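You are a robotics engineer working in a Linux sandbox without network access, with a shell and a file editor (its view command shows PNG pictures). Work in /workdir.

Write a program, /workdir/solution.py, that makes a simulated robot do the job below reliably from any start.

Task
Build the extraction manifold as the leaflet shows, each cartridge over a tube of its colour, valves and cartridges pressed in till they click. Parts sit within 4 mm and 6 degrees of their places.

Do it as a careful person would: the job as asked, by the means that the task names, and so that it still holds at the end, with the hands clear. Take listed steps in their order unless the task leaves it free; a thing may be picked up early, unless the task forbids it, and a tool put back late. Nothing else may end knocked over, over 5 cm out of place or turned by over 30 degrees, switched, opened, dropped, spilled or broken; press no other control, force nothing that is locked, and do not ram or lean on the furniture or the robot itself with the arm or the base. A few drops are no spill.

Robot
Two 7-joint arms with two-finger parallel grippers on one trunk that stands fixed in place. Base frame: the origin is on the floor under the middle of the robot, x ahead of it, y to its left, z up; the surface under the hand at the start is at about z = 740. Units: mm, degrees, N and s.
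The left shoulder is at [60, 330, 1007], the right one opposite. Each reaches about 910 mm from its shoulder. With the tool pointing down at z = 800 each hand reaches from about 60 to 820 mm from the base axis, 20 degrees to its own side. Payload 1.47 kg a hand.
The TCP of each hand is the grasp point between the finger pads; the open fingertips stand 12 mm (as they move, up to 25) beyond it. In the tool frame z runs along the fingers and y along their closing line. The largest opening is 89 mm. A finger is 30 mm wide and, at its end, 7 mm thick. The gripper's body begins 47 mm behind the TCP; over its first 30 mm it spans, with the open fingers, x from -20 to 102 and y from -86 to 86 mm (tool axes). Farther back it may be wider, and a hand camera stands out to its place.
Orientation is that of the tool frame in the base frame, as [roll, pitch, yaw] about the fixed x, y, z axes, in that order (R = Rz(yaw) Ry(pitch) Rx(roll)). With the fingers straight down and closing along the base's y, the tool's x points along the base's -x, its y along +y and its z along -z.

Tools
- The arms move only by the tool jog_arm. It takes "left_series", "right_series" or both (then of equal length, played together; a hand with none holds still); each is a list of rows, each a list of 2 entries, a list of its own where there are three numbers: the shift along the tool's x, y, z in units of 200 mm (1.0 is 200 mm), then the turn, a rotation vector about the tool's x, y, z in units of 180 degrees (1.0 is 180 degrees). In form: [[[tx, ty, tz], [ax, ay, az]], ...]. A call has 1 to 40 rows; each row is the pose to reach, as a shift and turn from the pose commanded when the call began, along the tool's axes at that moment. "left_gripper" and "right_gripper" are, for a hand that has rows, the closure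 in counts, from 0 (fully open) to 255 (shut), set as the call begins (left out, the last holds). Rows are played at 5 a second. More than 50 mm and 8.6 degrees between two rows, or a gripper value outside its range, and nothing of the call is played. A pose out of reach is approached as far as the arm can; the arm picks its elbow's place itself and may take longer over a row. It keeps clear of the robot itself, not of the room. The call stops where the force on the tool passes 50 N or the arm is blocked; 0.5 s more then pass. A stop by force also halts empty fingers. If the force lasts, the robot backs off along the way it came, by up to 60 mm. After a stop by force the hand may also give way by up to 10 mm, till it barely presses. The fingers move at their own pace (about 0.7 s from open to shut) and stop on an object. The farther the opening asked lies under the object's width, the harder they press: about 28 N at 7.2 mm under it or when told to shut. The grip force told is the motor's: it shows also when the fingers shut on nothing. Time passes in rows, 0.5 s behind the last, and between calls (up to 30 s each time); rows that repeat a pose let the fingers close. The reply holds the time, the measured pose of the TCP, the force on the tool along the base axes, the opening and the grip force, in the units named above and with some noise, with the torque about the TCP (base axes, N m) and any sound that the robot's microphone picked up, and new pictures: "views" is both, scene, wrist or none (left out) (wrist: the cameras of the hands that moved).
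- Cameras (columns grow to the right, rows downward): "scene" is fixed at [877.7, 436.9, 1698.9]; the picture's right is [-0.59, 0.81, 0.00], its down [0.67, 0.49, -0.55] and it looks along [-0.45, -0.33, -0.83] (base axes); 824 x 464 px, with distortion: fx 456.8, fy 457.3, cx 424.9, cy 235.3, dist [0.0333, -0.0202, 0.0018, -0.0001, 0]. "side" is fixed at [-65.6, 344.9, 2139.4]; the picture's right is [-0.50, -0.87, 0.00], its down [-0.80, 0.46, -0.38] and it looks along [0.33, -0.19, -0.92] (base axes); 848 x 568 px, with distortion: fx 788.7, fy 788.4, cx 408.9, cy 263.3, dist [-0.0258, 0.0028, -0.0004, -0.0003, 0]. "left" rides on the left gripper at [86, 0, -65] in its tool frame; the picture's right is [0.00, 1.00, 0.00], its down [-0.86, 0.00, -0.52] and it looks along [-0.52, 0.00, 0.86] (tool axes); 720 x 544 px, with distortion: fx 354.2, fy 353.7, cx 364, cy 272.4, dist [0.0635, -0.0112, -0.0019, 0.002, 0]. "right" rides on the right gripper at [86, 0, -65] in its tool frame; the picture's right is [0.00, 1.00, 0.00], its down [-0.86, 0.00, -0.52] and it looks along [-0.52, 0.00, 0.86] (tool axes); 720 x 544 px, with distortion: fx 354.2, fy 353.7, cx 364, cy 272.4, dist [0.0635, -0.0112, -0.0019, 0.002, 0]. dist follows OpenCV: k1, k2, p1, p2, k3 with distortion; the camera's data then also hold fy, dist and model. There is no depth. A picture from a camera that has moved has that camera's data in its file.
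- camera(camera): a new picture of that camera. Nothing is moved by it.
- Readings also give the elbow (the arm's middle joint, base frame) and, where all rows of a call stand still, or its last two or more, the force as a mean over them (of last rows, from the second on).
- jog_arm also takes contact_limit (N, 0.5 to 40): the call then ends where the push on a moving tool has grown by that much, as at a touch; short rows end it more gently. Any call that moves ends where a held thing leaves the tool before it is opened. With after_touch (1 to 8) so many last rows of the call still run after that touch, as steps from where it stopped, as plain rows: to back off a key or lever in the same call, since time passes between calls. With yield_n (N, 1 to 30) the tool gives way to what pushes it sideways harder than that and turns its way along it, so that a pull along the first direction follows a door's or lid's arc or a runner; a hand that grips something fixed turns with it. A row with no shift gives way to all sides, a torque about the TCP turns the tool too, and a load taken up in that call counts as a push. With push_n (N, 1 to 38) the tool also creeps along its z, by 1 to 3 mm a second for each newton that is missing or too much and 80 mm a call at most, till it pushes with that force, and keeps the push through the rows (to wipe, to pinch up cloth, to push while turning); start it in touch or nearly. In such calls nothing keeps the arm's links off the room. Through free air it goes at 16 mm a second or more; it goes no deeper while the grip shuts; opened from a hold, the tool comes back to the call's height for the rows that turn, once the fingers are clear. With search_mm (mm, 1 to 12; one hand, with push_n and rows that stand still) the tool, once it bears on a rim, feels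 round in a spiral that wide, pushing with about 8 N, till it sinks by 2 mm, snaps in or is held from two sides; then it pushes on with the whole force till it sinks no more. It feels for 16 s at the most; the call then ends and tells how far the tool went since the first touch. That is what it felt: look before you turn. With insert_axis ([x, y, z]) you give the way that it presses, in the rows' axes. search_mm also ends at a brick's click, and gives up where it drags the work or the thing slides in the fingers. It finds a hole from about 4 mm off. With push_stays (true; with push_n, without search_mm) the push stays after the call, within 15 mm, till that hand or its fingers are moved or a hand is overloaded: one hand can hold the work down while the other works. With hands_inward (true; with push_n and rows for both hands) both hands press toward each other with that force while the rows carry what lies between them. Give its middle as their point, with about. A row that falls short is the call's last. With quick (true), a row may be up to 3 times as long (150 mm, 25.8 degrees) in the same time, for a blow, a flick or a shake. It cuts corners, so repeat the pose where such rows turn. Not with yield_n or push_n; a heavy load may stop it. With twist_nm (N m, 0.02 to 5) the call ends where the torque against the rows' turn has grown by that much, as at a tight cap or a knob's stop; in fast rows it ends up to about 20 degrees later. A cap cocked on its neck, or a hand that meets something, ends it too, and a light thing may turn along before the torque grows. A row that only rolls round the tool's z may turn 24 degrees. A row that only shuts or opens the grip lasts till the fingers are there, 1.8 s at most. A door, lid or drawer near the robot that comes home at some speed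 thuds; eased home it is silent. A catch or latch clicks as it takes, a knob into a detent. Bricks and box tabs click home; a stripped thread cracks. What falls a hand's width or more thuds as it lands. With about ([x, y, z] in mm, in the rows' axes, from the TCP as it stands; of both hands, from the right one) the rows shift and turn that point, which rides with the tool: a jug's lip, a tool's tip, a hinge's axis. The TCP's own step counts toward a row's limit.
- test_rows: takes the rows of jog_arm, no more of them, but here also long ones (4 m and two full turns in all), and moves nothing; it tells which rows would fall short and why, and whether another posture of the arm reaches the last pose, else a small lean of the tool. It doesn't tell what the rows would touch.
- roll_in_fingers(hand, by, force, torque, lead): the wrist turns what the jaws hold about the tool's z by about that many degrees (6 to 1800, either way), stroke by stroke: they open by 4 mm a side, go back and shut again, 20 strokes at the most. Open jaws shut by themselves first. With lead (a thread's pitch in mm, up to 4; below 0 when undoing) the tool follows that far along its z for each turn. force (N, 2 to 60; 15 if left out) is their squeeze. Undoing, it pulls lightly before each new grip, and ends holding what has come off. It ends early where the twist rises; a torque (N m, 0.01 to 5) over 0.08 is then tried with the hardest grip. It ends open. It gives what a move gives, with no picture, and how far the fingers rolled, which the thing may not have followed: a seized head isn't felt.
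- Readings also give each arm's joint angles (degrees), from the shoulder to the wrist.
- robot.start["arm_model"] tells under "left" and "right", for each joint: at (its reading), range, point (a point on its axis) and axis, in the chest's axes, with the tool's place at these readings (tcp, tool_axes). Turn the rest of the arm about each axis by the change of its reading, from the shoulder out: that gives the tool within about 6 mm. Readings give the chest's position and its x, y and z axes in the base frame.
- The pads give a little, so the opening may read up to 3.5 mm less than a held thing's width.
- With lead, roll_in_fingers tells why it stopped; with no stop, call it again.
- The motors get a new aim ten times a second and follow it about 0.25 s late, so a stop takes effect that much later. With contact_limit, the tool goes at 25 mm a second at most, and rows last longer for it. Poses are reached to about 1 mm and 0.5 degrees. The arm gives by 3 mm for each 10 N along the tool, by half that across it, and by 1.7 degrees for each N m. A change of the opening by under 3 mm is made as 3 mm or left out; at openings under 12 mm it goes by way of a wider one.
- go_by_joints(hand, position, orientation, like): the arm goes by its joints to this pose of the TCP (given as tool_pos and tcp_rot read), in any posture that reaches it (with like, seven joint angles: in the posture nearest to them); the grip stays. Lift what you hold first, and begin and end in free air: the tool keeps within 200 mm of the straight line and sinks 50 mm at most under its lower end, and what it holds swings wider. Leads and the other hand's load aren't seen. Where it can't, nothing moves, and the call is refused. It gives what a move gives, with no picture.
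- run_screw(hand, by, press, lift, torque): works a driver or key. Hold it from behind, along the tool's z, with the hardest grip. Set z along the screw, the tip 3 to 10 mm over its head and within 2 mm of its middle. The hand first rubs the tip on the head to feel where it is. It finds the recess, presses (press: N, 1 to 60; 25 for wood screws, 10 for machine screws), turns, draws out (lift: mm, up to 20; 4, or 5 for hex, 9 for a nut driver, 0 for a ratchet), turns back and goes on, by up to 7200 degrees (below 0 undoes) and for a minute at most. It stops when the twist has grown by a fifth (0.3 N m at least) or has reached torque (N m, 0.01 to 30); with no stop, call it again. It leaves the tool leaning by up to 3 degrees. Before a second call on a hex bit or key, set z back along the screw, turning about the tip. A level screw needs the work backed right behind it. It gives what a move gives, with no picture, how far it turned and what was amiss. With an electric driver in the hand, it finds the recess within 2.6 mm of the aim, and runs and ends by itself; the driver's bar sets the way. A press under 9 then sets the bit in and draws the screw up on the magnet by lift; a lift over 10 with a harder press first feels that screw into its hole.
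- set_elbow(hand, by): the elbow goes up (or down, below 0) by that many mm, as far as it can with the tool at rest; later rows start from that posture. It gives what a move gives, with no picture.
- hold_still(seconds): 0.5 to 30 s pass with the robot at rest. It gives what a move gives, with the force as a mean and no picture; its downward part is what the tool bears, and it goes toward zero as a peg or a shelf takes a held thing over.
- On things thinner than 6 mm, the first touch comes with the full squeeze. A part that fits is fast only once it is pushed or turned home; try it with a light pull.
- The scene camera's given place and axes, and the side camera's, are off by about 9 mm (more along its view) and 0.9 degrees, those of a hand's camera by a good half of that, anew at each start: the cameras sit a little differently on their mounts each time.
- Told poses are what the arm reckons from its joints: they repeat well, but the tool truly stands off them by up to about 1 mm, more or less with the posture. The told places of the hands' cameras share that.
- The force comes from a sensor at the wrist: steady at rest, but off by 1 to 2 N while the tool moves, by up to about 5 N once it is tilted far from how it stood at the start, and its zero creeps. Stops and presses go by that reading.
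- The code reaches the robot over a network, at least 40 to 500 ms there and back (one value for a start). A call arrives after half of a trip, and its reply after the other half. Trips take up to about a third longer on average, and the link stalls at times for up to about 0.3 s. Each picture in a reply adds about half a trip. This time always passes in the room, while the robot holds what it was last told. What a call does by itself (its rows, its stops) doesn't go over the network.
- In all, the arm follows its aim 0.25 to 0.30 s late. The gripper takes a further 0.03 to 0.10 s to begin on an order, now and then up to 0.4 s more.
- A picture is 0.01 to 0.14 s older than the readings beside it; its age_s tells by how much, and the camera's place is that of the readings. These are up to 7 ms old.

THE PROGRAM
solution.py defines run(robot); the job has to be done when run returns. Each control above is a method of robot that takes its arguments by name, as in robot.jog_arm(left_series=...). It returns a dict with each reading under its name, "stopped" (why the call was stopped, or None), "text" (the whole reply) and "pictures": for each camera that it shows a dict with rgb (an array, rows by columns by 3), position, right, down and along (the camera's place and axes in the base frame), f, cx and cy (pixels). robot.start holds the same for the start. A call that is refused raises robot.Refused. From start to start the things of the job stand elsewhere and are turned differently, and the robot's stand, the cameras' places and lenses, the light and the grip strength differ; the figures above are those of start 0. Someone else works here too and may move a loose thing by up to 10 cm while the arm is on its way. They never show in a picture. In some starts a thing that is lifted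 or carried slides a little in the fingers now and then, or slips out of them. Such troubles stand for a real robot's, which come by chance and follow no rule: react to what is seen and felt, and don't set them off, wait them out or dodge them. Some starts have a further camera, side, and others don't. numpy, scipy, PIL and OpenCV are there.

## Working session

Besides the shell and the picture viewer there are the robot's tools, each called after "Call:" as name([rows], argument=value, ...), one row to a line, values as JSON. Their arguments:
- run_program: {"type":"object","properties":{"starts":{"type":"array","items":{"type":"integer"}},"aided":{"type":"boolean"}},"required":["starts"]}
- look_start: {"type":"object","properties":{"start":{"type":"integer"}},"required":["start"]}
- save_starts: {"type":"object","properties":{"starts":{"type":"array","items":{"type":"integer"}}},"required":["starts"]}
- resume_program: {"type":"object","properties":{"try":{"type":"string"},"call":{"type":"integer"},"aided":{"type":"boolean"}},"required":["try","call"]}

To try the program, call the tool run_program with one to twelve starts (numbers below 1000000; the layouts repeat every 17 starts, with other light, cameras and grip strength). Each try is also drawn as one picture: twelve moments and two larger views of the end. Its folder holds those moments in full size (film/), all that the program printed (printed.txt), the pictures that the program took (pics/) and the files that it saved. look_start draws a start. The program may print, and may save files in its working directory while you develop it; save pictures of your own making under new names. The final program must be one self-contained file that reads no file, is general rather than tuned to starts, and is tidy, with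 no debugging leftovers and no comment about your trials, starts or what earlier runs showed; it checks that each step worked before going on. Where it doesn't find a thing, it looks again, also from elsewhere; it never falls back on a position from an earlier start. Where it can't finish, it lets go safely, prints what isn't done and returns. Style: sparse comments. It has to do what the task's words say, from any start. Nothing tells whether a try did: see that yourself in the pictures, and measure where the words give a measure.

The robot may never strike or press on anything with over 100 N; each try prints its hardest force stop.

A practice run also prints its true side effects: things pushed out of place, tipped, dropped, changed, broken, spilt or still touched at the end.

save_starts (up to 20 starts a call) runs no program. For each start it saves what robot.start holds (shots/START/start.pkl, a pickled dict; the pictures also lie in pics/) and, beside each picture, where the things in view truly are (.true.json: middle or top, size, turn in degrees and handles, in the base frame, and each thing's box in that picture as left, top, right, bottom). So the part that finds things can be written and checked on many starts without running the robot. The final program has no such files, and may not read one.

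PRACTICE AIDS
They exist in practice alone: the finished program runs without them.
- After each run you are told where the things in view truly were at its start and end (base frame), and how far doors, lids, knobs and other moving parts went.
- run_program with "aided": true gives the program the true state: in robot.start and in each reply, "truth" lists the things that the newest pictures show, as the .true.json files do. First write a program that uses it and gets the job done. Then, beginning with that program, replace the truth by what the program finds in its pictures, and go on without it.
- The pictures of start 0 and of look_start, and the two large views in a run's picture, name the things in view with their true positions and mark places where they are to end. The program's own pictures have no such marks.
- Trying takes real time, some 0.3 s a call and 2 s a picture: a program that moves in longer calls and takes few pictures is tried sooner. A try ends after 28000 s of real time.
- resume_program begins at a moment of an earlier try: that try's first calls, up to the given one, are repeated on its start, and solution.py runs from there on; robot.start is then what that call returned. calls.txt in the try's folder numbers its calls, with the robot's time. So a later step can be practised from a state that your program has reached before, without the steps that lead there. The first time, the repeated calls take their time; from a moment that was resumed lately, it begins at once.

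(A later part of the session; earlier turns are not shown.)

```bash
cd /workdir; cat src/d_search.py
```

```text
# ---------------------------------------------------------------- search

def surest(things):
    """The best supported of the things that were well seen, or None."""
    return max((thing for thing in things if thing.seen > 90 and thing.support > 0.45), key=lambda thing: thing.support, default=None)


def find_standing(shape, views, others, middle=(520, 110), half=(320, 540), floor=TABLE):
    """A thing of that shape that stands clear of the others, or None."""
    yaws = np.arange(51.0, 130.0, 3.0) if shape is LEAFLET else np.arange(0.0, 180.0, 3.0)
    flips = {"tank": (0, 180), "leaflet": (180,)}.get(shape.name, (0,))
    return surest(fit_standing(guess.at(guess.pose @ Pose(R=turn(Z, flip))), views, screens(others))
                  for guess in locate(shape, views, middle, half, yaws, 4, floor) for flip in flips
                  if clearance(np.array([(*guess.pose.p[:2], TABLE)]), solids(others))[0] > 30)


def find_fallen(shape, views, others):
    """A plate that lies askew or on top of other things, or None."""
    return surest(fit(guess, views, (8, 8, 20, 10, 10, 4), screens(others), reaches=(16, 12, 9, 6, 4, 2.5, 1.5, 1))
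                  for height in (10, 30, 55, 100)
                  for guess in locate(shape, views, (520, 110), (320, 540), np.arange(0.0, 180.0, 4.0), 4, TABLE + height))


def find_again(thing, views, others):
    """A standing thing at or near its last place, turned as little as its symmetry allows."""
    here = fit_standing(thing, views, screens(others))
    there = find_standing(thing.shape, views, others, thing.pose.p[:2], (120, 120), thing.pose.p[2])
    if here.seen > 20 and here.support > max(0.45, there.support - 0.1 if there else 0):
        return here
    if there and thing.shape not in TANKS and abs(wrap(there.pose.yaw - thing.pose.yaw)) > 90:
        there.pose = there.pose @ Pose(R=turn(Z, 180))
    return there


def find_by_dots(shape, views):
    """A thing with dots, found in single views of a camera whose mount is not yet known."""
    sightings = [(len(find_dots(view, thing)) + thing.support, thing) for view in views
                 for guess in locate(shape, [view], (450, -50), (230, 300), np.arange(50, 131, 4), 4)
                 for thing in [fit_standing(guess, [view], give=3)]]
    score, thing = max(sightings, key=lambda sighting: sighting[0])
    return thing if score > 4 else None


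def spots(view):
    """Coloured patches in a view: colour, ray and area on a unit sphere."""
    vivid = vividness(cv2.GaussianBlur(view.rgb, None, 0.8))
    for colour in (RED, YELLOW, BLUE, GREEN):
        _, _, stats, middles = cv2.connectedComponentsWithStats((vivid[colour] > 0.2).astype(np.uint8))
        for area, middle in zip(stats[1:, cv2.CC_STAT_AREA], middles[1:]):
            ray = view.ray(middle)
            if area >= 6:
                yield colour, ray, area * (ray @ view.pose.R[:, 2]) ** 3 / view.K[0, 0] ** 2


def lying(shape, yaw, roll=0.0):
    """Axes of a rod at rest with its tip toward `yaw` and its tap rolled away from straight up."""
    return turn(Z, yaw) @ turn(Y, shape.rest[1]) @ frame(X, Z) @ turn(Z, roll)


def likeness(shape, colour, poses, views, boxes):
    """How much the views look like the rod, for each of the poses."""
    places, axes = np.array([pose.p for pose in poses])[:, None], np.array([pose.R for pose in poses])
    axis = axes[:, None, :, 2]
    s, r, channel = np.array([(s, r, channel) for a, b, r, channel in shape.sections if b - a > 5 and channel is not None
                              for s in np.linspace(a + 2.5, b - 2.5, 1 + int((b - a) / 8))]).T
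    core, r, n = places + s[:, None] * axis, r[:, None], 2 * len(s)
    half = shape.mark_half[2]
    mark = places + (shape.mark + np.outer((2 - half, 0, half - 2, -half - 2.5, half + 2.5), Z)) @ axes.transpose(0, 2, 1)
    ends = places + np.array([[-5], [shape.length + 5]]) * axis
    total, count = 0.0, 3.0
    for view in views:
        side = unit(cross(axis, mark[:, 1:2] - view.pose.p))
        front = cross(axis, side)
        points = np.concatenate([core + r * (0.9 * front + k * side) for k in (-0.45, 0.45)]
                                + [core + k * (r + 3.5) * side for k in (-1, 1)]
                                + [ends, mark + shape.mark_half[1] * front], 1)
        shown, rgb = view.shows(points, boxes), view.sample(view.project(points))
        shown[:, -5:] &= ~shape.hides_mark(((view.pose.p - places) @ axes)[:, 0])[:, None]
        vivid = np.clip(vividness(rgb)[colour] / 0.12 - 1, -1, 1)
        grey = np.log(rgb.min(-1) + 20.0)
        lighter = np.clip((grey[:, :n] - grey[:, n:2 * n]) / 0.25 - 1, -1, 1)
        if shape.tap:
            lighter = np.maximum(lighter, np.minimum(vivid[:, :n], 0.5))
        sides = np.where(np.tile(channel, 2) == OWN, np.minimum(vivid[:, :n], -vivid[:, n:2 * n]), lighter)
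        beyond = np.clip((grey[:, :n].max(1)[:, None] - grey[:, -7:-5]) / 0.3 - 1, -1, 1)
        band = np.c_[vivid[:, -5:-2], np.minimum(-vivid[:, -2:], vivid[:, -5:-2].max(1)[:, None])]
        weight = np.c_[shown[:, :n] & shown[:, n:2 * n], shown[:, -7:-5] * (shape is not TUBE), 1.5 * shown[:, -5:]]
        total = total + (weight * np.c_[sides, beyond, band]).sum(1)
        count = count + weight.sum(1)
    return total / count


def search(rod, views, boxes, axes, shifts, turns=((0,), (0,), (0,)), pivot=None):
    """The rod at the likeliest of its poses when shifted along, and turned about, `axes`."""
    pivot = rod.pose.p if pivot is None else pivot
    leans = [turned(rod.pose, turn(axes @ angles), pivot) for angles in itertools.product(*turns)]
    poses = [pose + axes @ shift for pose in leans for shift in itertools.product(*shifts)]
    scores = likeness(rod.shape, rod.colour, poses, views, boxes)
    best = poses[scores.argmax()]
    good = [pose for pose, score in zip(poses, scores) if score > scores.max() - 0.03 and np.trace(pose.R.T @ best.R) > 2.7]
    return rod.at(Pose(np.mean([pose.p for pose in good], 0),
                       Rotation.from_matrix([pose.R for pose in good]).mean().as_matrix()))


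def settle(rod, views, boxes):
    """Fits a rod that lies, or stands in a hole; the support also tells how like the rod it looks."""
    roll, reaches, middle = rod.shape.roll, (4, 2.5, 1.5, 1), rod.middle
    if rod.upright:
        rod = fit(rod, views, (1.5, 1.5, 3, 1.5, 1.5, roll), boxes, pivot=middle, reaches=reaches)
    else:
        axes = frame(rod.pose.R[:, 2], Z)
        rod = search(rod, views, boxes, axes, ((0,), (-3, 0, 3), range(-10, 11, 2)), ((-7, 0, 7), (0,), (0,)), middle)
        rod = fit(rod, views, (1, 6, 6, 10, 2, roll), boxes, axes, middle, reaches)
    score = likeness(rod.shape, rod.colour, [rod.pose], views, boxes)[0]
    rod.support = (rod.support + score) / 2 - 0.2 * (rod.shape is TUBE and not rod.upright)
    if rod.upright:
        rod.pose = turned(rod.pose, frame(-Z, rod.pose.R[:, 0]) @ rod.pose.R.T, rod.middle)
    return rod


def lowest_top(shape, hole):
    """Where the top of a rod is when it stands as deep as can be in a stand's hole."""
    return hole + 27 * Z if shape is VALVE else np.r_[hole[:2], TABLE + 5 + shape.length]


def rod_guesses(shape, eye, ray, scene):
    """Poses of a rod whose coloured mark lies on the ray."""
    guesses = []
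    for yaw, roll in itertools.product(range(0, 360, 6), (-110, -45, 0, 45, 110) if shape.tap else (0,)):
        R = lying(shape, yaw, roll)
        mark = R @ shape.mark
        guesses.append(Pose(eye + ray * (TABLE + shape.rest[0] + mark[2] - eye[2]) / ray[2] - mark, R))
    room = clearance(np.array([guess(shape.core) for guess in guesses]), screens(scene), 10).min(1)
    guesses = [guess for guess, free in zip(guesses, room > 1) if free]
    for stand in scene:
        if stand.shape is (LOW_STAND if shape is VALVE else HIGH_STAND):
            variants = [(yaw, 0) for yaw in range(0, 360, 20)] if shape.tap else [(0, lift) for lift in (0, 5, 10)]
            for hole, (yaw, lift) in itertools.product(stand.places(), variants):
                pose = Pose(lowest_top(shape, hole) + lift * Z, downward(yaw))
                if length(cross(pose(shape.mark) - eye, ray)) < 12:
                    guesses.append(pose)
    return guesses


def shortlist(guesses, scores):
    """The likeliest of the guesses, the likeliest that points another way, and the likeliest upright one."""
    axes = np.array([guess.R[:, 2] for guess in guesses])
    scores = scores + 0.3 * (axes[:, 2] < -0.9)
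    others = axes @ axes[scores.argmax()] < 0.5
    picks = {scores.argmax(), (scores + 9 * others).argmax(), (scores + 9 * (axes[:, 2] < -0.9)).argmax()}
    return [guesses[k] for k in picks if scores[k] > max(0.1, scores.max() - 0.3)]


def overlap(rod, other):
    room = min(clearance(a.pose(a.shape.core), b.boxes()).min() for a, b in ((rod, other), (other, rod)))
    return room < 1 or length(rod.mark - other.mark) < 5


def find_rods(shapes, views, scene, near=None, radius=np.inf):
    """Rods of these shapes that the views show, the surest first."""
    boxes = screens(scene)
    patches = []
    for view in views:
        eye = view.pose.p
        for colour, ray, area in spots(view):
            low, high = (eye + ray * (TABLE + h - eye[2]) / min(ray[2], -0.1) for h in (10, 85))
            area *= length(low - eye) ** 2
            on_bench = ray[2] < -0.45 and 170 < low[0] < 930 and -520 < high[1] < 760
            close = near is None or length(cross(near - eye, ray)) < radius
            sized = 8 < area < 300 if colour == GREEN else 60 < area < 1100
            if on_bench and close and sized and view.shows(high[None], boxes)[0]:
                patches.append((area * ray[2] ** 4, view, colour, ray, low, high))
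    found = []
    for _, view, colour, ray, low, high in sorted(patches, key=lambda patch: -patch[0]):
        eye = view.pose.p
        if any(rod.colour == colour and rod.support > 0.55 and length(cross(rod.mark - eye, ray)) < 12 for rod in found):
            continue
        witnesses = [other for other in views if other.shows(np.array([low, high]), boxes).any()]
        witnesses = sorted(witnesses, key=lambda other: (other is not view, length(other.pose.p - low)))[:4]
        rods = []
        for shape in shapes:
            guesses = rod_guesses(shape, eye, ray, scene) if (shape is VALVE) == (colour == GREEN) else []
            guesses = [guess for guess in guesses if view.shows(guess(shape.mark[None]), boxes)[0]]
            if guesses:
                rods += [settle(Thing(shape, guess, colour), witnesses, boxes)
                         for guess in shortlist(guesses, likeness(shape, colour, guesses, witnesses, boxes))]
        for rod in sorted(rods, key=lambda rod: rod.support)[-1:]:
            rivals = [other for other in found if overlap(rod, other)]
            if rod.support > max([0.4] + [other.support for other in rivals]):
                found = [other for other in found if other not in rivals] + [rod]
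    return sorted(found, key=lambda rod: -rod.support)


def turn_to_tap(rod, views, boxes):
    """The rod turned about its axis to where the views show its tap."""
    if not rod.shape.tap:
        return rod
    poses, scores = [rod.pose @ Pose(R=turn(Z, roll)) for roll in range(0, 360, 5)], 0.0
    points = np.array([pose(rod.shape.tap.skin(2)) for pose in poses])
    for view in views:
        eyes = np.array([pose.local(view.pose.p) for pose in poses])
        shown = view.shows(points, boxes) & ~rod.shape.hides_mark(eyes)[:, None]
        green = np.clip(vividness(view.sample(view.project(points)))[GREEN], 0, 0.25)
        scores = scores + (shown * (green - 0.05)).sum(1)
    return rod.at(poses[scores.argmax()])


def best_fit(rod, guesses, views, spread, boxes, axes):
    """The best supported of the fits that begin at the guesses, which are pairs of a cost and a pose."""
    def fitted(pose):
        return fit(rod.at(pose), views, (*spread, rod.shape.roll), boxes, axes, pose(rod.shape.length * Z), (3, 2, 1.5, 1, 0.7))

    best = max(((cost, fitted(pose)) for cost, pose in guesses), key=lambda pair: pair[1].support - pair[0])[1]
    return fitted(turn_to_tap(best, views, boxes).pose) if rod.shape.tap else best


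def slides(rod, axes, grip, tilts, shifts):
    """Ways in which a rod may have turned about the closing line and shifted between the pads."""
    for tilt, shift in itertools.product(tilts, itertools.product(*shifts)):
        yield 0.005 * (abs(tilt) + length(shift)), turned(rod.pose, turn(axes[:, 1], tilt), grip) + axes @ shift


def measure_offered(rod, views, boxes, axes):
    """A rod in the other hand; `axes` are toward that hand, along its closing line and along the rod."""
    steps, near = np.arange(-10, 11, 2), (0, -2.5, 2.5)
    rod = search(turn_to_tap(rod, views, boxes), views, boxes, axes, (steps, (-3, 0, 3), steps))
    guesses = slides(rod, axes, rod.pose(rod.shape.across * Z), (0, -8, 8), (near, (0,), near))
    return best_fit(rod, guesses, views, (3, 2, 3, 1, 1.5), boxes, axes)


def measure_held(rod, view, axes):
    """A rod that hangs in the camera's own hand, with the height of its tip known."""
    rod = turn_to_tap(rod, [view], ())
    guesses = slides(rod, axes, rod.pose.p, range(-16, 17, 4), ((0, -2.5, 2.5, -5, 5), (0,), (0,)))
    guesses = [(cost, pose + (rod.tip[2] - rod.at(pose).tip[2]) * Z) for cost, pose in guesses]
    return best_fit(rod, guesses, [view], (3, 1, 0.2, 1.5, 3), (), axes)


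def measure_slide(rod, view, axes):
    """A rod in the camera's own hand that may have slid or rolled between the pads."""
    return fit(rod, [view], (1, 0.1, 1, 0.1, 2, rod.shape.roll), (), axes, reaches=(4, 2.5, 1.5, 1, 0.7))


def measure_plate(plate, view, axes):
    """The rack or the lid in the camera's own hand."""
    return fit(plate, [view], (1, 0.5, 3, 0.3, 3, 2), axes=axes, pivot=plate.boxes()[-1].pose.p)


def measure_seated(rod, views, boxes):
    return fit(rod, views, (0.3, 0.3, 3, 4, 4, rod.shape.roll), boxes, pivot=rod.tip)
```

```bash
cd /workdir; cat src/e_arm.py
```

```text
# ---------------------------------------------------------------- arms

CLUTTER = span(2000, 2000, (0, TABLE + 115))
GIVE_ALONG, GIVE_ACROSS, GIVE_OUTWARD = 0.3, 0.15, 0.2


class Setback(Exception):
    """A step that did not work out and may be tried again."""


class Chain:
    """Kinematics of one arm."""

    def __init__(self, model, chest):
        self.at, self.limits = np.array(model["at"]), np.array(model["range"])
        self.points, self.axes = chest(model["point"]), unit(model["axis"]) @ chest.R.T
        self.tool = chest @ Pose(model["tcp"], Rotation.from_matrix(np.array(model["tool_axes"]).T).as_matrix())
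        self.shoulder = self.points[0]

    def forward(self, q):
        R, t = np.eye(3), np.zeros(3)
        points, axes = np.zeros((2, 7, 3))
        for i in range(7):
            points[i], axes[i] = R @ self.points[i] + t, R @ self.axes[i]
            R = R @ turn(self.axes[i], q[i] - self.at[i])
            t = points[i] - R @ self.points[i]
        return Pose(t, R) @ self.tool, points, axes

    def solve(self, pose, q):
        """Joint angles near q, with the same swivel, that are well within their limits; or None."""
        q, free = np.array(q, float), [0, 1, 3, 4, 5, 6]
        for _ in range(25):
            tool, points, axes = self.forward(q)
            error = np.r_[pose.p - tool.p, 200 * np.radians(rotvec(pose.R @ tool.R.T))]
            if length(error) < 0.1:
                q[6] = wrap(q[6])
                margin = np.minimum(q - self.limits[:, 0], self.limits[:, 1] - q).min()
                return q if margin > 8 and q[3] > 28 else None
            J = np.c_[cross(axes, tool.p - points), 200 * axes][free].T
            step = np.degrees(J.T @ np.linalg.solve(J @ J.T + 25 * np.eye(6), error))
            q[free] += step * min(1.0, 30 / np.abs(step).max())
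        return None

    def postures(self, pose):
        """Elbow-up joint angles for a pose, the most upright first."""
        wrist = pose.p - 250 * pose.R[:, 2] - self.shoulder
        reach = np.hypot(*wrist[:2])
        for swivel in (0, 25, -25, 50, -50) if reach < 800 else ():
            q = np.array([heading(wrist) * self.axes[0, 2] - swivel, (reach - 480) / 4.5, swivel,
                          np.clip(225 - reach / 4, 45, 170), 0, 70, 0])
            twist = self.forward(q)[0].R.T @ pose.R
            q[6] = heading((twist[0, 0] + twist[1, 1], twist[1, 0] - twist[0, 1]))
            q = self.solve(pose, q * np.r_[np.ones(6), np.sign(self.axes[6] @ self.tool.R[:, 2])])
            if q is not None:
                yield q

    def reaches(self, *poses):
        """Whether the poses can be reached one from the other."""
        return any(all(self.solve(pose, q) is not None for pose in poses[1:]) for q in self.postures(poses[0]))


@functools.lru_cache(None)
def gripper_skin(width):
    boxes = gripper(width)
    return np.vstack([box.skin(8) for box in boxes[:8]] + [box.skin(18) for box in boxes[8:]])


class Arm:
    """One arm with its camera. `load` is what it holds, in the tool frame."""

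    def __init__(self, robot, side, bench):
        self.robot, self.side, self.bench = robot, side, bench
        chest = Pose(robot.start["chest position"], np.array(robot.start["chest axes"]).T)
        self.chain = Chain(robot.start["arm_model"][side], chest)
        self.sign = 1 if side == "left" else -1
        self.home = Pose((330, self.sign * 540, 1090), downward(self.sign * 120))
        self.mount, self.other = np.zeros(6), None
        self.load, self.grasp, self.clicked = None, None, False
        self.read(robot.start)

    def read(self, reply):
        R = Rotation.from_euler("xyz", reply[f"{self.side}_tcp_rot"], degrees=True).as_matrix()
        self.reply, self.pose = reply, Pose(reply[f"{self.side}_tool_pos"], R)
        self.width, self.force = reply[f"{self.side}_width"], np.array(reply[f"{self.side}_ft_force"])
        self.joints = np.array(reply[f"{self.side}_joint angles"])
        self.clicked |= "snap" in str(reply.get("heard"))

    def command(self, name, **arguments):
        reply = getattr(self.robot, name)(**arguments)
        self.read(reply)
        self.other.read(reply)
        for arm in (self, self.other):
            if arm.load and arm.width < 5:
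                lost, arm.load = arm.load, None
                raise Setback(f"the {lost} slipped out of the {arm.side} hand")

    def boxes(self):
        return [box.moved(self.pose) for box in gripper(self.width)]

    def held(self):
        return self.load.at(self.pose @ self.load.pose)

    def holds(self, thing):
        self.load = thing.at(self.pose.inverse() @ thing.pose)

    def carrying(self, pose):
        """The hand's pose that puts the load at the given one."""
        return pose @ self.load.pose.inverse()

    def awkwardness(self, pose):
        """Least where the camera stands on the far side of the hand."""
        return pose.R[:, 0] @ (self.chain.shoulder - pose.p)

    def skin(self, width=None):
        points = gripper_skin(round(self.width if width is None else width))
        return np.vstack([points, self.load.pose(self.load.shape.points)]) if self.load else points

    def play(self, rows, width=None, **options):
        """Plays shifts and turns (tool axes); tells whether the move was stopped."""
        options[f"{self.side}_series"] = [[(shift / 200).tolist(), (twist / 180).tolist()] for shift, twist in rows]
        if width is not None:
            options[f"{self.side}_gripper"] = int(np.clip(round((89.5 - width) / 0.353), 0, 255))
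        self.command("jog_arm", **options)
        return bool(self.reply["stopped"])

    def nudge(self, shift=0 * Z, twist=0 * Z, step=35.0, rest=0, **options):
        """Shifts and turns the aim in a straight line (base axes)."""
        count = int(max(1, np.ceil(length(shift) / step), np.ceil(length(twist) / 8)))
        rows = [(shift @ self.pose.R * k / count, twist @ self.pose.R * k / count) for k in range(1, count + 1)]
        return self.play(rows + rows[-1:] * rest, **options)

    def jog(self, pose, **options):
        stopped = self.nudge(pose.p - self.pose.p, rotvec(pose.R @ self.pose.R.T), **options)
        if "contact_limit" not in options and length(pose.p - self.pose.p) > 6:
            raise Setback(f"the {self.side} hand fell short of its aim")
        return stopped

    def feel(self, pose, limit=4.0, step=5.0):
        """Moves slowly toward a pose until it touches something; returns the way that is left."""
        self.jog(pose, step=max(step, length(pose.p - self.pose.p) / 38), contact_limit=limit)
        return length(pose.p - self.pose.p)

    def descend(self, pose, *legs, limit=3.0):
        """Feels down toward a pose in legs, each a height and a step that corrects the error of the last.

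        Returns the height at which it touched something, or None.
        """
        for height, step in legs:
            if height < self.pose.p[2] - pose.p[2]:
                self.feel(pose + height * Z, limit, step)
                if self.reply["stopped"]:
                    return self.pose.p[2] - pose.p[2]
        return None

    def grip(self, thing, widths):
        self.nudge(width=0, rest=4)
        if not widths[0] < self.width < widths[1]:
            raise Setback(f"the {self.side} hand did not get hold of the {thing}")
        self.holds(thing)

    def open(self, width):
        self.load = None
        self.nudge(width=width, rest=2)

    def look(self):
        self.nudge(views="wrist", width=None if self.load else 89, rest=4 * (not self.load and self.width < 80))
        return View(self.reply["pictures"][self.side], self.mount, self.boxes()[:8])

    def obstacles(self):
        return [CLUTTER, *self.bench.boxes(), *self.other.boxes(), *(self.other.held().boxes() if self.other.load else [])]

    def above(self, pose, width=None):
        """The lowest pose straight above this one that stands in free air."""
        points, boxes, rise = pose(self.skin(width)), [CLUTTER, *self.bench.boxes()], 0.0
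        while (room := clearance(points + rise * Z, boxes, 30).min()) < 27 and rise < 400:
            rise += 29 - room
        return pose + rise * Z

    def rise(self):
        shift = self.above(self.pose).p - self.pose.p
        if shift[2] > 6:
            self.nudge(shift)

    def sweeps_free(self, q0, q1):
        points, count = self.skin()[::3], 3 + int(np.abs(q1 - q0) @ (1.5, 1, 1, 1, 1, 1, 0.5) / 6)
        path = np.array([self.chain.forward(q)[0](points) for q in np.linspace(q0, q1, count)])
        room = clearance(path, self.obstacles(), 20).min(1)
        return room[-1] > 0 and room.min() > min(18, room[0] - 3, room[-1] - 3)

    def routes(self, goal):
        """Ways to the goal as lists of pose and joint angles, the most direct first."""
        def raised(pose, near, z):
            high = pose + (z - pose.p[2]) * Z
            return [(high, self.chain.solve(high, near))] if z > pose.p[2] + 15 else []

        low = min(self.pose.p[2], goal.p[2])
        home = [(self.home, q) for q in itertools.islice(self.chain.postures(self.home), 1)]
        for detour, q, level in itertools.product(([], home), list(self.chain.postures(goal))[:3], (0, 40, 90, 150, 220)):
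            route = raised(self.pose, self.joints, low + level) + detour + raised(goal, q, low + level) + [(goal, q)]
            joints = [self.joints] + [q for _, q in route]
            if all(q is not None for q in joints) and all(map(self.sweeps_free, joints, joints[1:])):
                yield route

    def glide(self, q):
        """Follows in rows the way that the joints would take."""
        for part in np.split(np.linspace(self.joints, q, 61)[1:], 2):
            poses = [self.pose.inverse() @ self.chain.forward(angles)[0] for angles in part]
            self.play([(pose.p, rotvec(pose.R)) for pose in poses])

    def travel(self, goal):
        """Goes to a pose in free air by the joints."""
        self.rise()
        route = next(self.routes(goal), None)
        if route is None:
            raise Setback(f"the {self.side} arm has no free way")
        for pose, q in route:
            angles = Rotation.from_matrix(pose.R).as_euler("xyz", degrees=True)
            try:
                self.command("go_by_joints", hand=self.side, position=pose.p.tolist(),
                             orientation=angles.tolist(), like=q.tolist())
            except self.robot.Refused:
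                self.glide(q)
                self.jog(pose)
            if length(pose.p - self.pose.p) > 6:
                raise Setback(f"the {self.side} arm was stopped on its way")

    def park(self):
        if length(self.pose.p - self.home.p) > 10:
            self.travel(self.home)

    def viewpoints(self, points, distance, slant, boxes):
        """Free poses that show the points, the clearest first."""
        middle = (points.min(0) + points.max(0)) / 2
        inward, options = heading(self.chain.shoulder - middle), []
        for farther, pitch, yaw in itertools.product((0, 50, 110), (0, 20, 40), range(-135, 136, 45)):
            R = downward(inward + yaw, pitch - LENS_TILT)
            eye = middle - (distance + farther) * (R @ LENS.R[:, 2])
            hidden = np.mean(np.any([box.hides(eye, points) for box in boxes], 0))
            options.append((300 * hidden + farther + 0.1 * abs(yaw) + 1.5 * abs(pitch - slant), Pose(eye - R @ LENS.p, R)))
        for _, pose in sorted(options, key=lambda option: option[0]):
            if clearance(pose(self.skin()), self.obstacles(), 30).min() > 22 and self.chain.reaches(pose):
                yield pose

    def views_of(self, points, distance=230, slant=10, boxes=(), count=2):
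        """Pictures of the points from different sides."""
        self.other.park()
        views, sights = [], []
        for pose in self.viewpoints(points, distance, slant, boxes):
            sight = pose.R @ LENS.R[:, 2]
            if len(views) < count and all(sight @ other < 0.93 for other in sights):
                self.travel(pose)
                views.append(self.look())
                sights.append(sight)
            if len(views) == count:
                break
        return views
```

```bash
cd /workdir; cat src/f_bench.py
```

```text
# ---------------------------------------------------------------- the bench and the grasps

FOOT = {RACK: 11.0, LID: 88.0}
TOP = {TUBE: 100.0, VALVE: 152.5, CARTRIDGE: 218.5}


class Step(collections.namedtuple("Step", "shape colour x y")):
    def __str__(self):
        return str(Thing(self.shape, None, self.colour))

    def place(self):
        """Where the part belongs, in the tank's frame."""
        if self.shape in PLATES:
            return Pose(FOOT[self.shape] * Z)
        return Pose((self.x, self.y, TOP[self.shape]), downward(90))


PORTS = [(colour, x, y) for y in (24.0, -24.0) for colour, x in COLUMNS.items()]
STAGES = [[Step(RACK, GREY, 0, 0)], [Step(TUBE, *port) for port in PORTS], [Step(LID, GREY, 0, 0)],
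          [Step(VALVE, GREEN, x, y) for _, x, y in PORTS], [Step(CARTRIDGE, *port) for port in PORTS]]


class Bench:
    """What is known of the things. `parts` holds what has been added to the tank, by step."""

    def __init__(self):
        self.standing, self.loose, self.parts = [], [], {}
        self.tank = self.front = None
        self.failed = []

    def manifold(self):
        return [self.tank, *self.parts.values()] if self.tank else []

    def scene(self):
        return self.standing + self.manifold()

    def boxes(self, but=None):
        return solids(thing for thing in self.scene() + self.loose if thing is not but)

    def get(self, shape):
        return next((thing for thing in self.scene() if thing.shape is shape), None)

    def has(self, shape):
        return any(step.shape is shape for step in self.parts)

    def remove(self, thing):
        for group in (self.standing, self.loose):
            group[:] = [other for other in group if other is not thing]

    def update(self, thing, views, least=0.0):
        """Corrects the place of a standing thing, or by it that of the manifold; returns how far it has moved."""
        whole = thing in self.manifold()
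        others = [other for other in self.scene()
                  if other is not thing and not (whole and other.shape in (*TANKS, RACK, TUBE))]
        found = find_again(thing, views, others)
        if found is None:
            raise Setback(f"the {thing} is not to be seen")
        change = found.pose @ thing.pose.inverse()
        moved = length(change(thing.points()) - thing.points()).max()
        if moved > least:
            for part in self.manifold() if whole else [thing]:
                part.pose = change @ part.pose
        return moved

    def update_manifold(self, views):
        """The lid can be measured well from any view; the clear tank only from several."""
        if self.has(LID):
            return self.update(self.get(LID), views)
        return self.update(self.tank, views, 5.0 * (len(views) < 2))

    def wanted(self):
        return (VALVE, CARTRIDGE) if self.has(LID) else (VALVE, CARTRIDGE, TUBE)

    def update_loose(self, views, near, radius):
        found = find_rods(self.wanted(), views, self.scene(), near, radius)
        self.loose = [old for old in self.loose if not any(overlap(old, new) for new in found)] + found
        return found

    def spots(self):
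        return plan((self.front + 190, 110), (190, 480), 20, TABLE).reshape(-1, 3)

    def free_spots(self, near, room):
        """Bare places on the bench, the nearest first."""
        spots = self.spots()
        gaps = np.minimum(*(clearance(spots + height * Z, self.boxes()) for height in (5, 100)))
        spots, gaps = spots[gaps > room], gaps[gaps > room]
        return spots[np.argsort(length(spots - near) - 4 * np.minimum(gaps, room + 30))]

    def failures(self, pose):
        """How often a grasp like this one has failed."""
        return sum(length(pose.p - other.p) < 4 and np.trace(pose.R.T @ other.R) > 2.95 for other in self.failed)


class Grasp:
    def __init__(self, arm, pose, opening, final):
        self.arm, self.pose, self.opening, self.final = arm, pose, round(opening), final

    def room(self, boxes, shift=0 * Z):
        return clearance(self.pose(gripper_skin(self.opening)) + shift, boxes, 10).min()

    def reachable(self):
        return self.arm.chain.reaches(self.pose, self.pose + 146 * Z, self.arm.above(self.pose, self.opening))


def pinch(arm, rod, yaw, lean, aside, gap, final=False):
    """A grasp of a lying rod; `yaw` counts from its axis and `aside` from its middle."""
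    yaw += heading(rod.pose.R[:, 2])
    R, ahead = downward(yaw, lean), turn(Z, yaw)[:, 0]
    middle = rod.middle + aside * ahead
    offsets = rod.points() - middle
    extent = offsets[np.abs(offsets @ ahead) < 20] @ R[:, 1]
    tip = middle + R[:, 1] * (extent.max() + extent.min()) / 2 + ahead * np.clip(0.6 * lean, -12, 12)
    tip[2] = TABLE + 1.2 + 15 * abs(R[2, 0])
    shut = min(np.ptp(extent), rod.shape.length)
    return Grasp(arm, Pose(tip - fingertip(shut) * R[:, 2], R), np.ptp(extent) + 2 * gap, final)


def handover_pinch(arm, rod, gap):
    return pinch(arm, rod, 180, 0, rod.shape.length / 2 - rod.shape.across, gap, final=True)


def pinches(arm, rod):
    """All sorts of grasps of a lying rod, each with its cost."""
    for quarter, skew, lean, aside, gap in itertools.product(
            range(4), range(-40, 41, 8), (0, -15, 15, -30, 30), (0, -5, 5, -10, 10), (5, 2.5)):
        lengthwise = quarter % 2
        sway = rod.shape.length / 2 * abs(np.sin(np.radians(skew)))
        if not lengthwise or (abs(skew) < 30 and sway + abs(aside) < 13):
            cost = (0.15 * abs(skew)) ** 2 + 0.3 * abs(lean) + (0.4 + 0.3 * lengthwise) * abs(aside) + 3 * lengthwise + 5 - gap
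            yield cost, (arm, rod, 90 * quarter + skew, lean, aside, gap)


def grasp_lying(rod, arms, bench):
    """The grasp for the handover if there is room for it, else the best grasp to fetch the rod out."""
    boxes = [box for box in bench.boxes(but=rod) if box.distance(rod.pose.p) < 330]
    for arm, (gap, room) in itertools.product(arms, ((8, 5), (5, 2))):
        grasp = handover_pinch(arm, rod, gap)
        if arm.side == "right" and grasp.room(boxes) > room and bench.failures(grasp.pose) < 2 and grasp.reachable():
            return grasp
    best, least, beyond = None, np.inf, set()
    options = [(cost + 0.01 * length(rod.pose.p - arm.chain.shoulder), terms) for arm in arms for cost, terms in pinches(arm, rod)]
    for cost, terms in sorted(options, key=lambda option: option[0]):
        if cost > least:
            break
        grasp = pinch(*terms)
        if grasp.opening > 88 or terms[:4] in beyond:
            continue
        room = grasp.room(boxes)
        cost += 8 * max(0.0, 3 - room) + 15 * bench.failures(grasp.pose)
        if room > -1 and cost < least:
            if grasp.reachable():
                best, least = grasp, cost
            else:
                beyond.add(terms[:4])
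    return best


def grasp_upright(rod, arms, bench):
    """A grasp from above, leaning as little as will do. Only a tube can be put in by a hand that leans."""
    boxes, half = bench.boxes(but=rod), rod.shape.depth / 2
    for arm, slant in itertools.product(arms, (0, 15, 28, 40)):
        final = arm.side == "left" and (rod.shape is TUBE or not slant)
        inward = heading(arm.chain.shoulder - rod.pose.p)
        for yaw in [rod.pose.yaw + 180] if final and rod.shape.tap else inward + np.array([0, 20, -20, 45, -45, 90, -90]):
            R = downward(yaw, -slant)
            pose = Pose(rod.pose(half * Z) + (half - fingertip(16)) * R[:, 2], R)
            grasp = Grasp(arm, pose, 2 * rod.shape.radius + 14, final)
            if grasp.room(boxes) > 2 and bench.failures(pose) < 2 and grasp.reachable():
                return grasp
    return None
```

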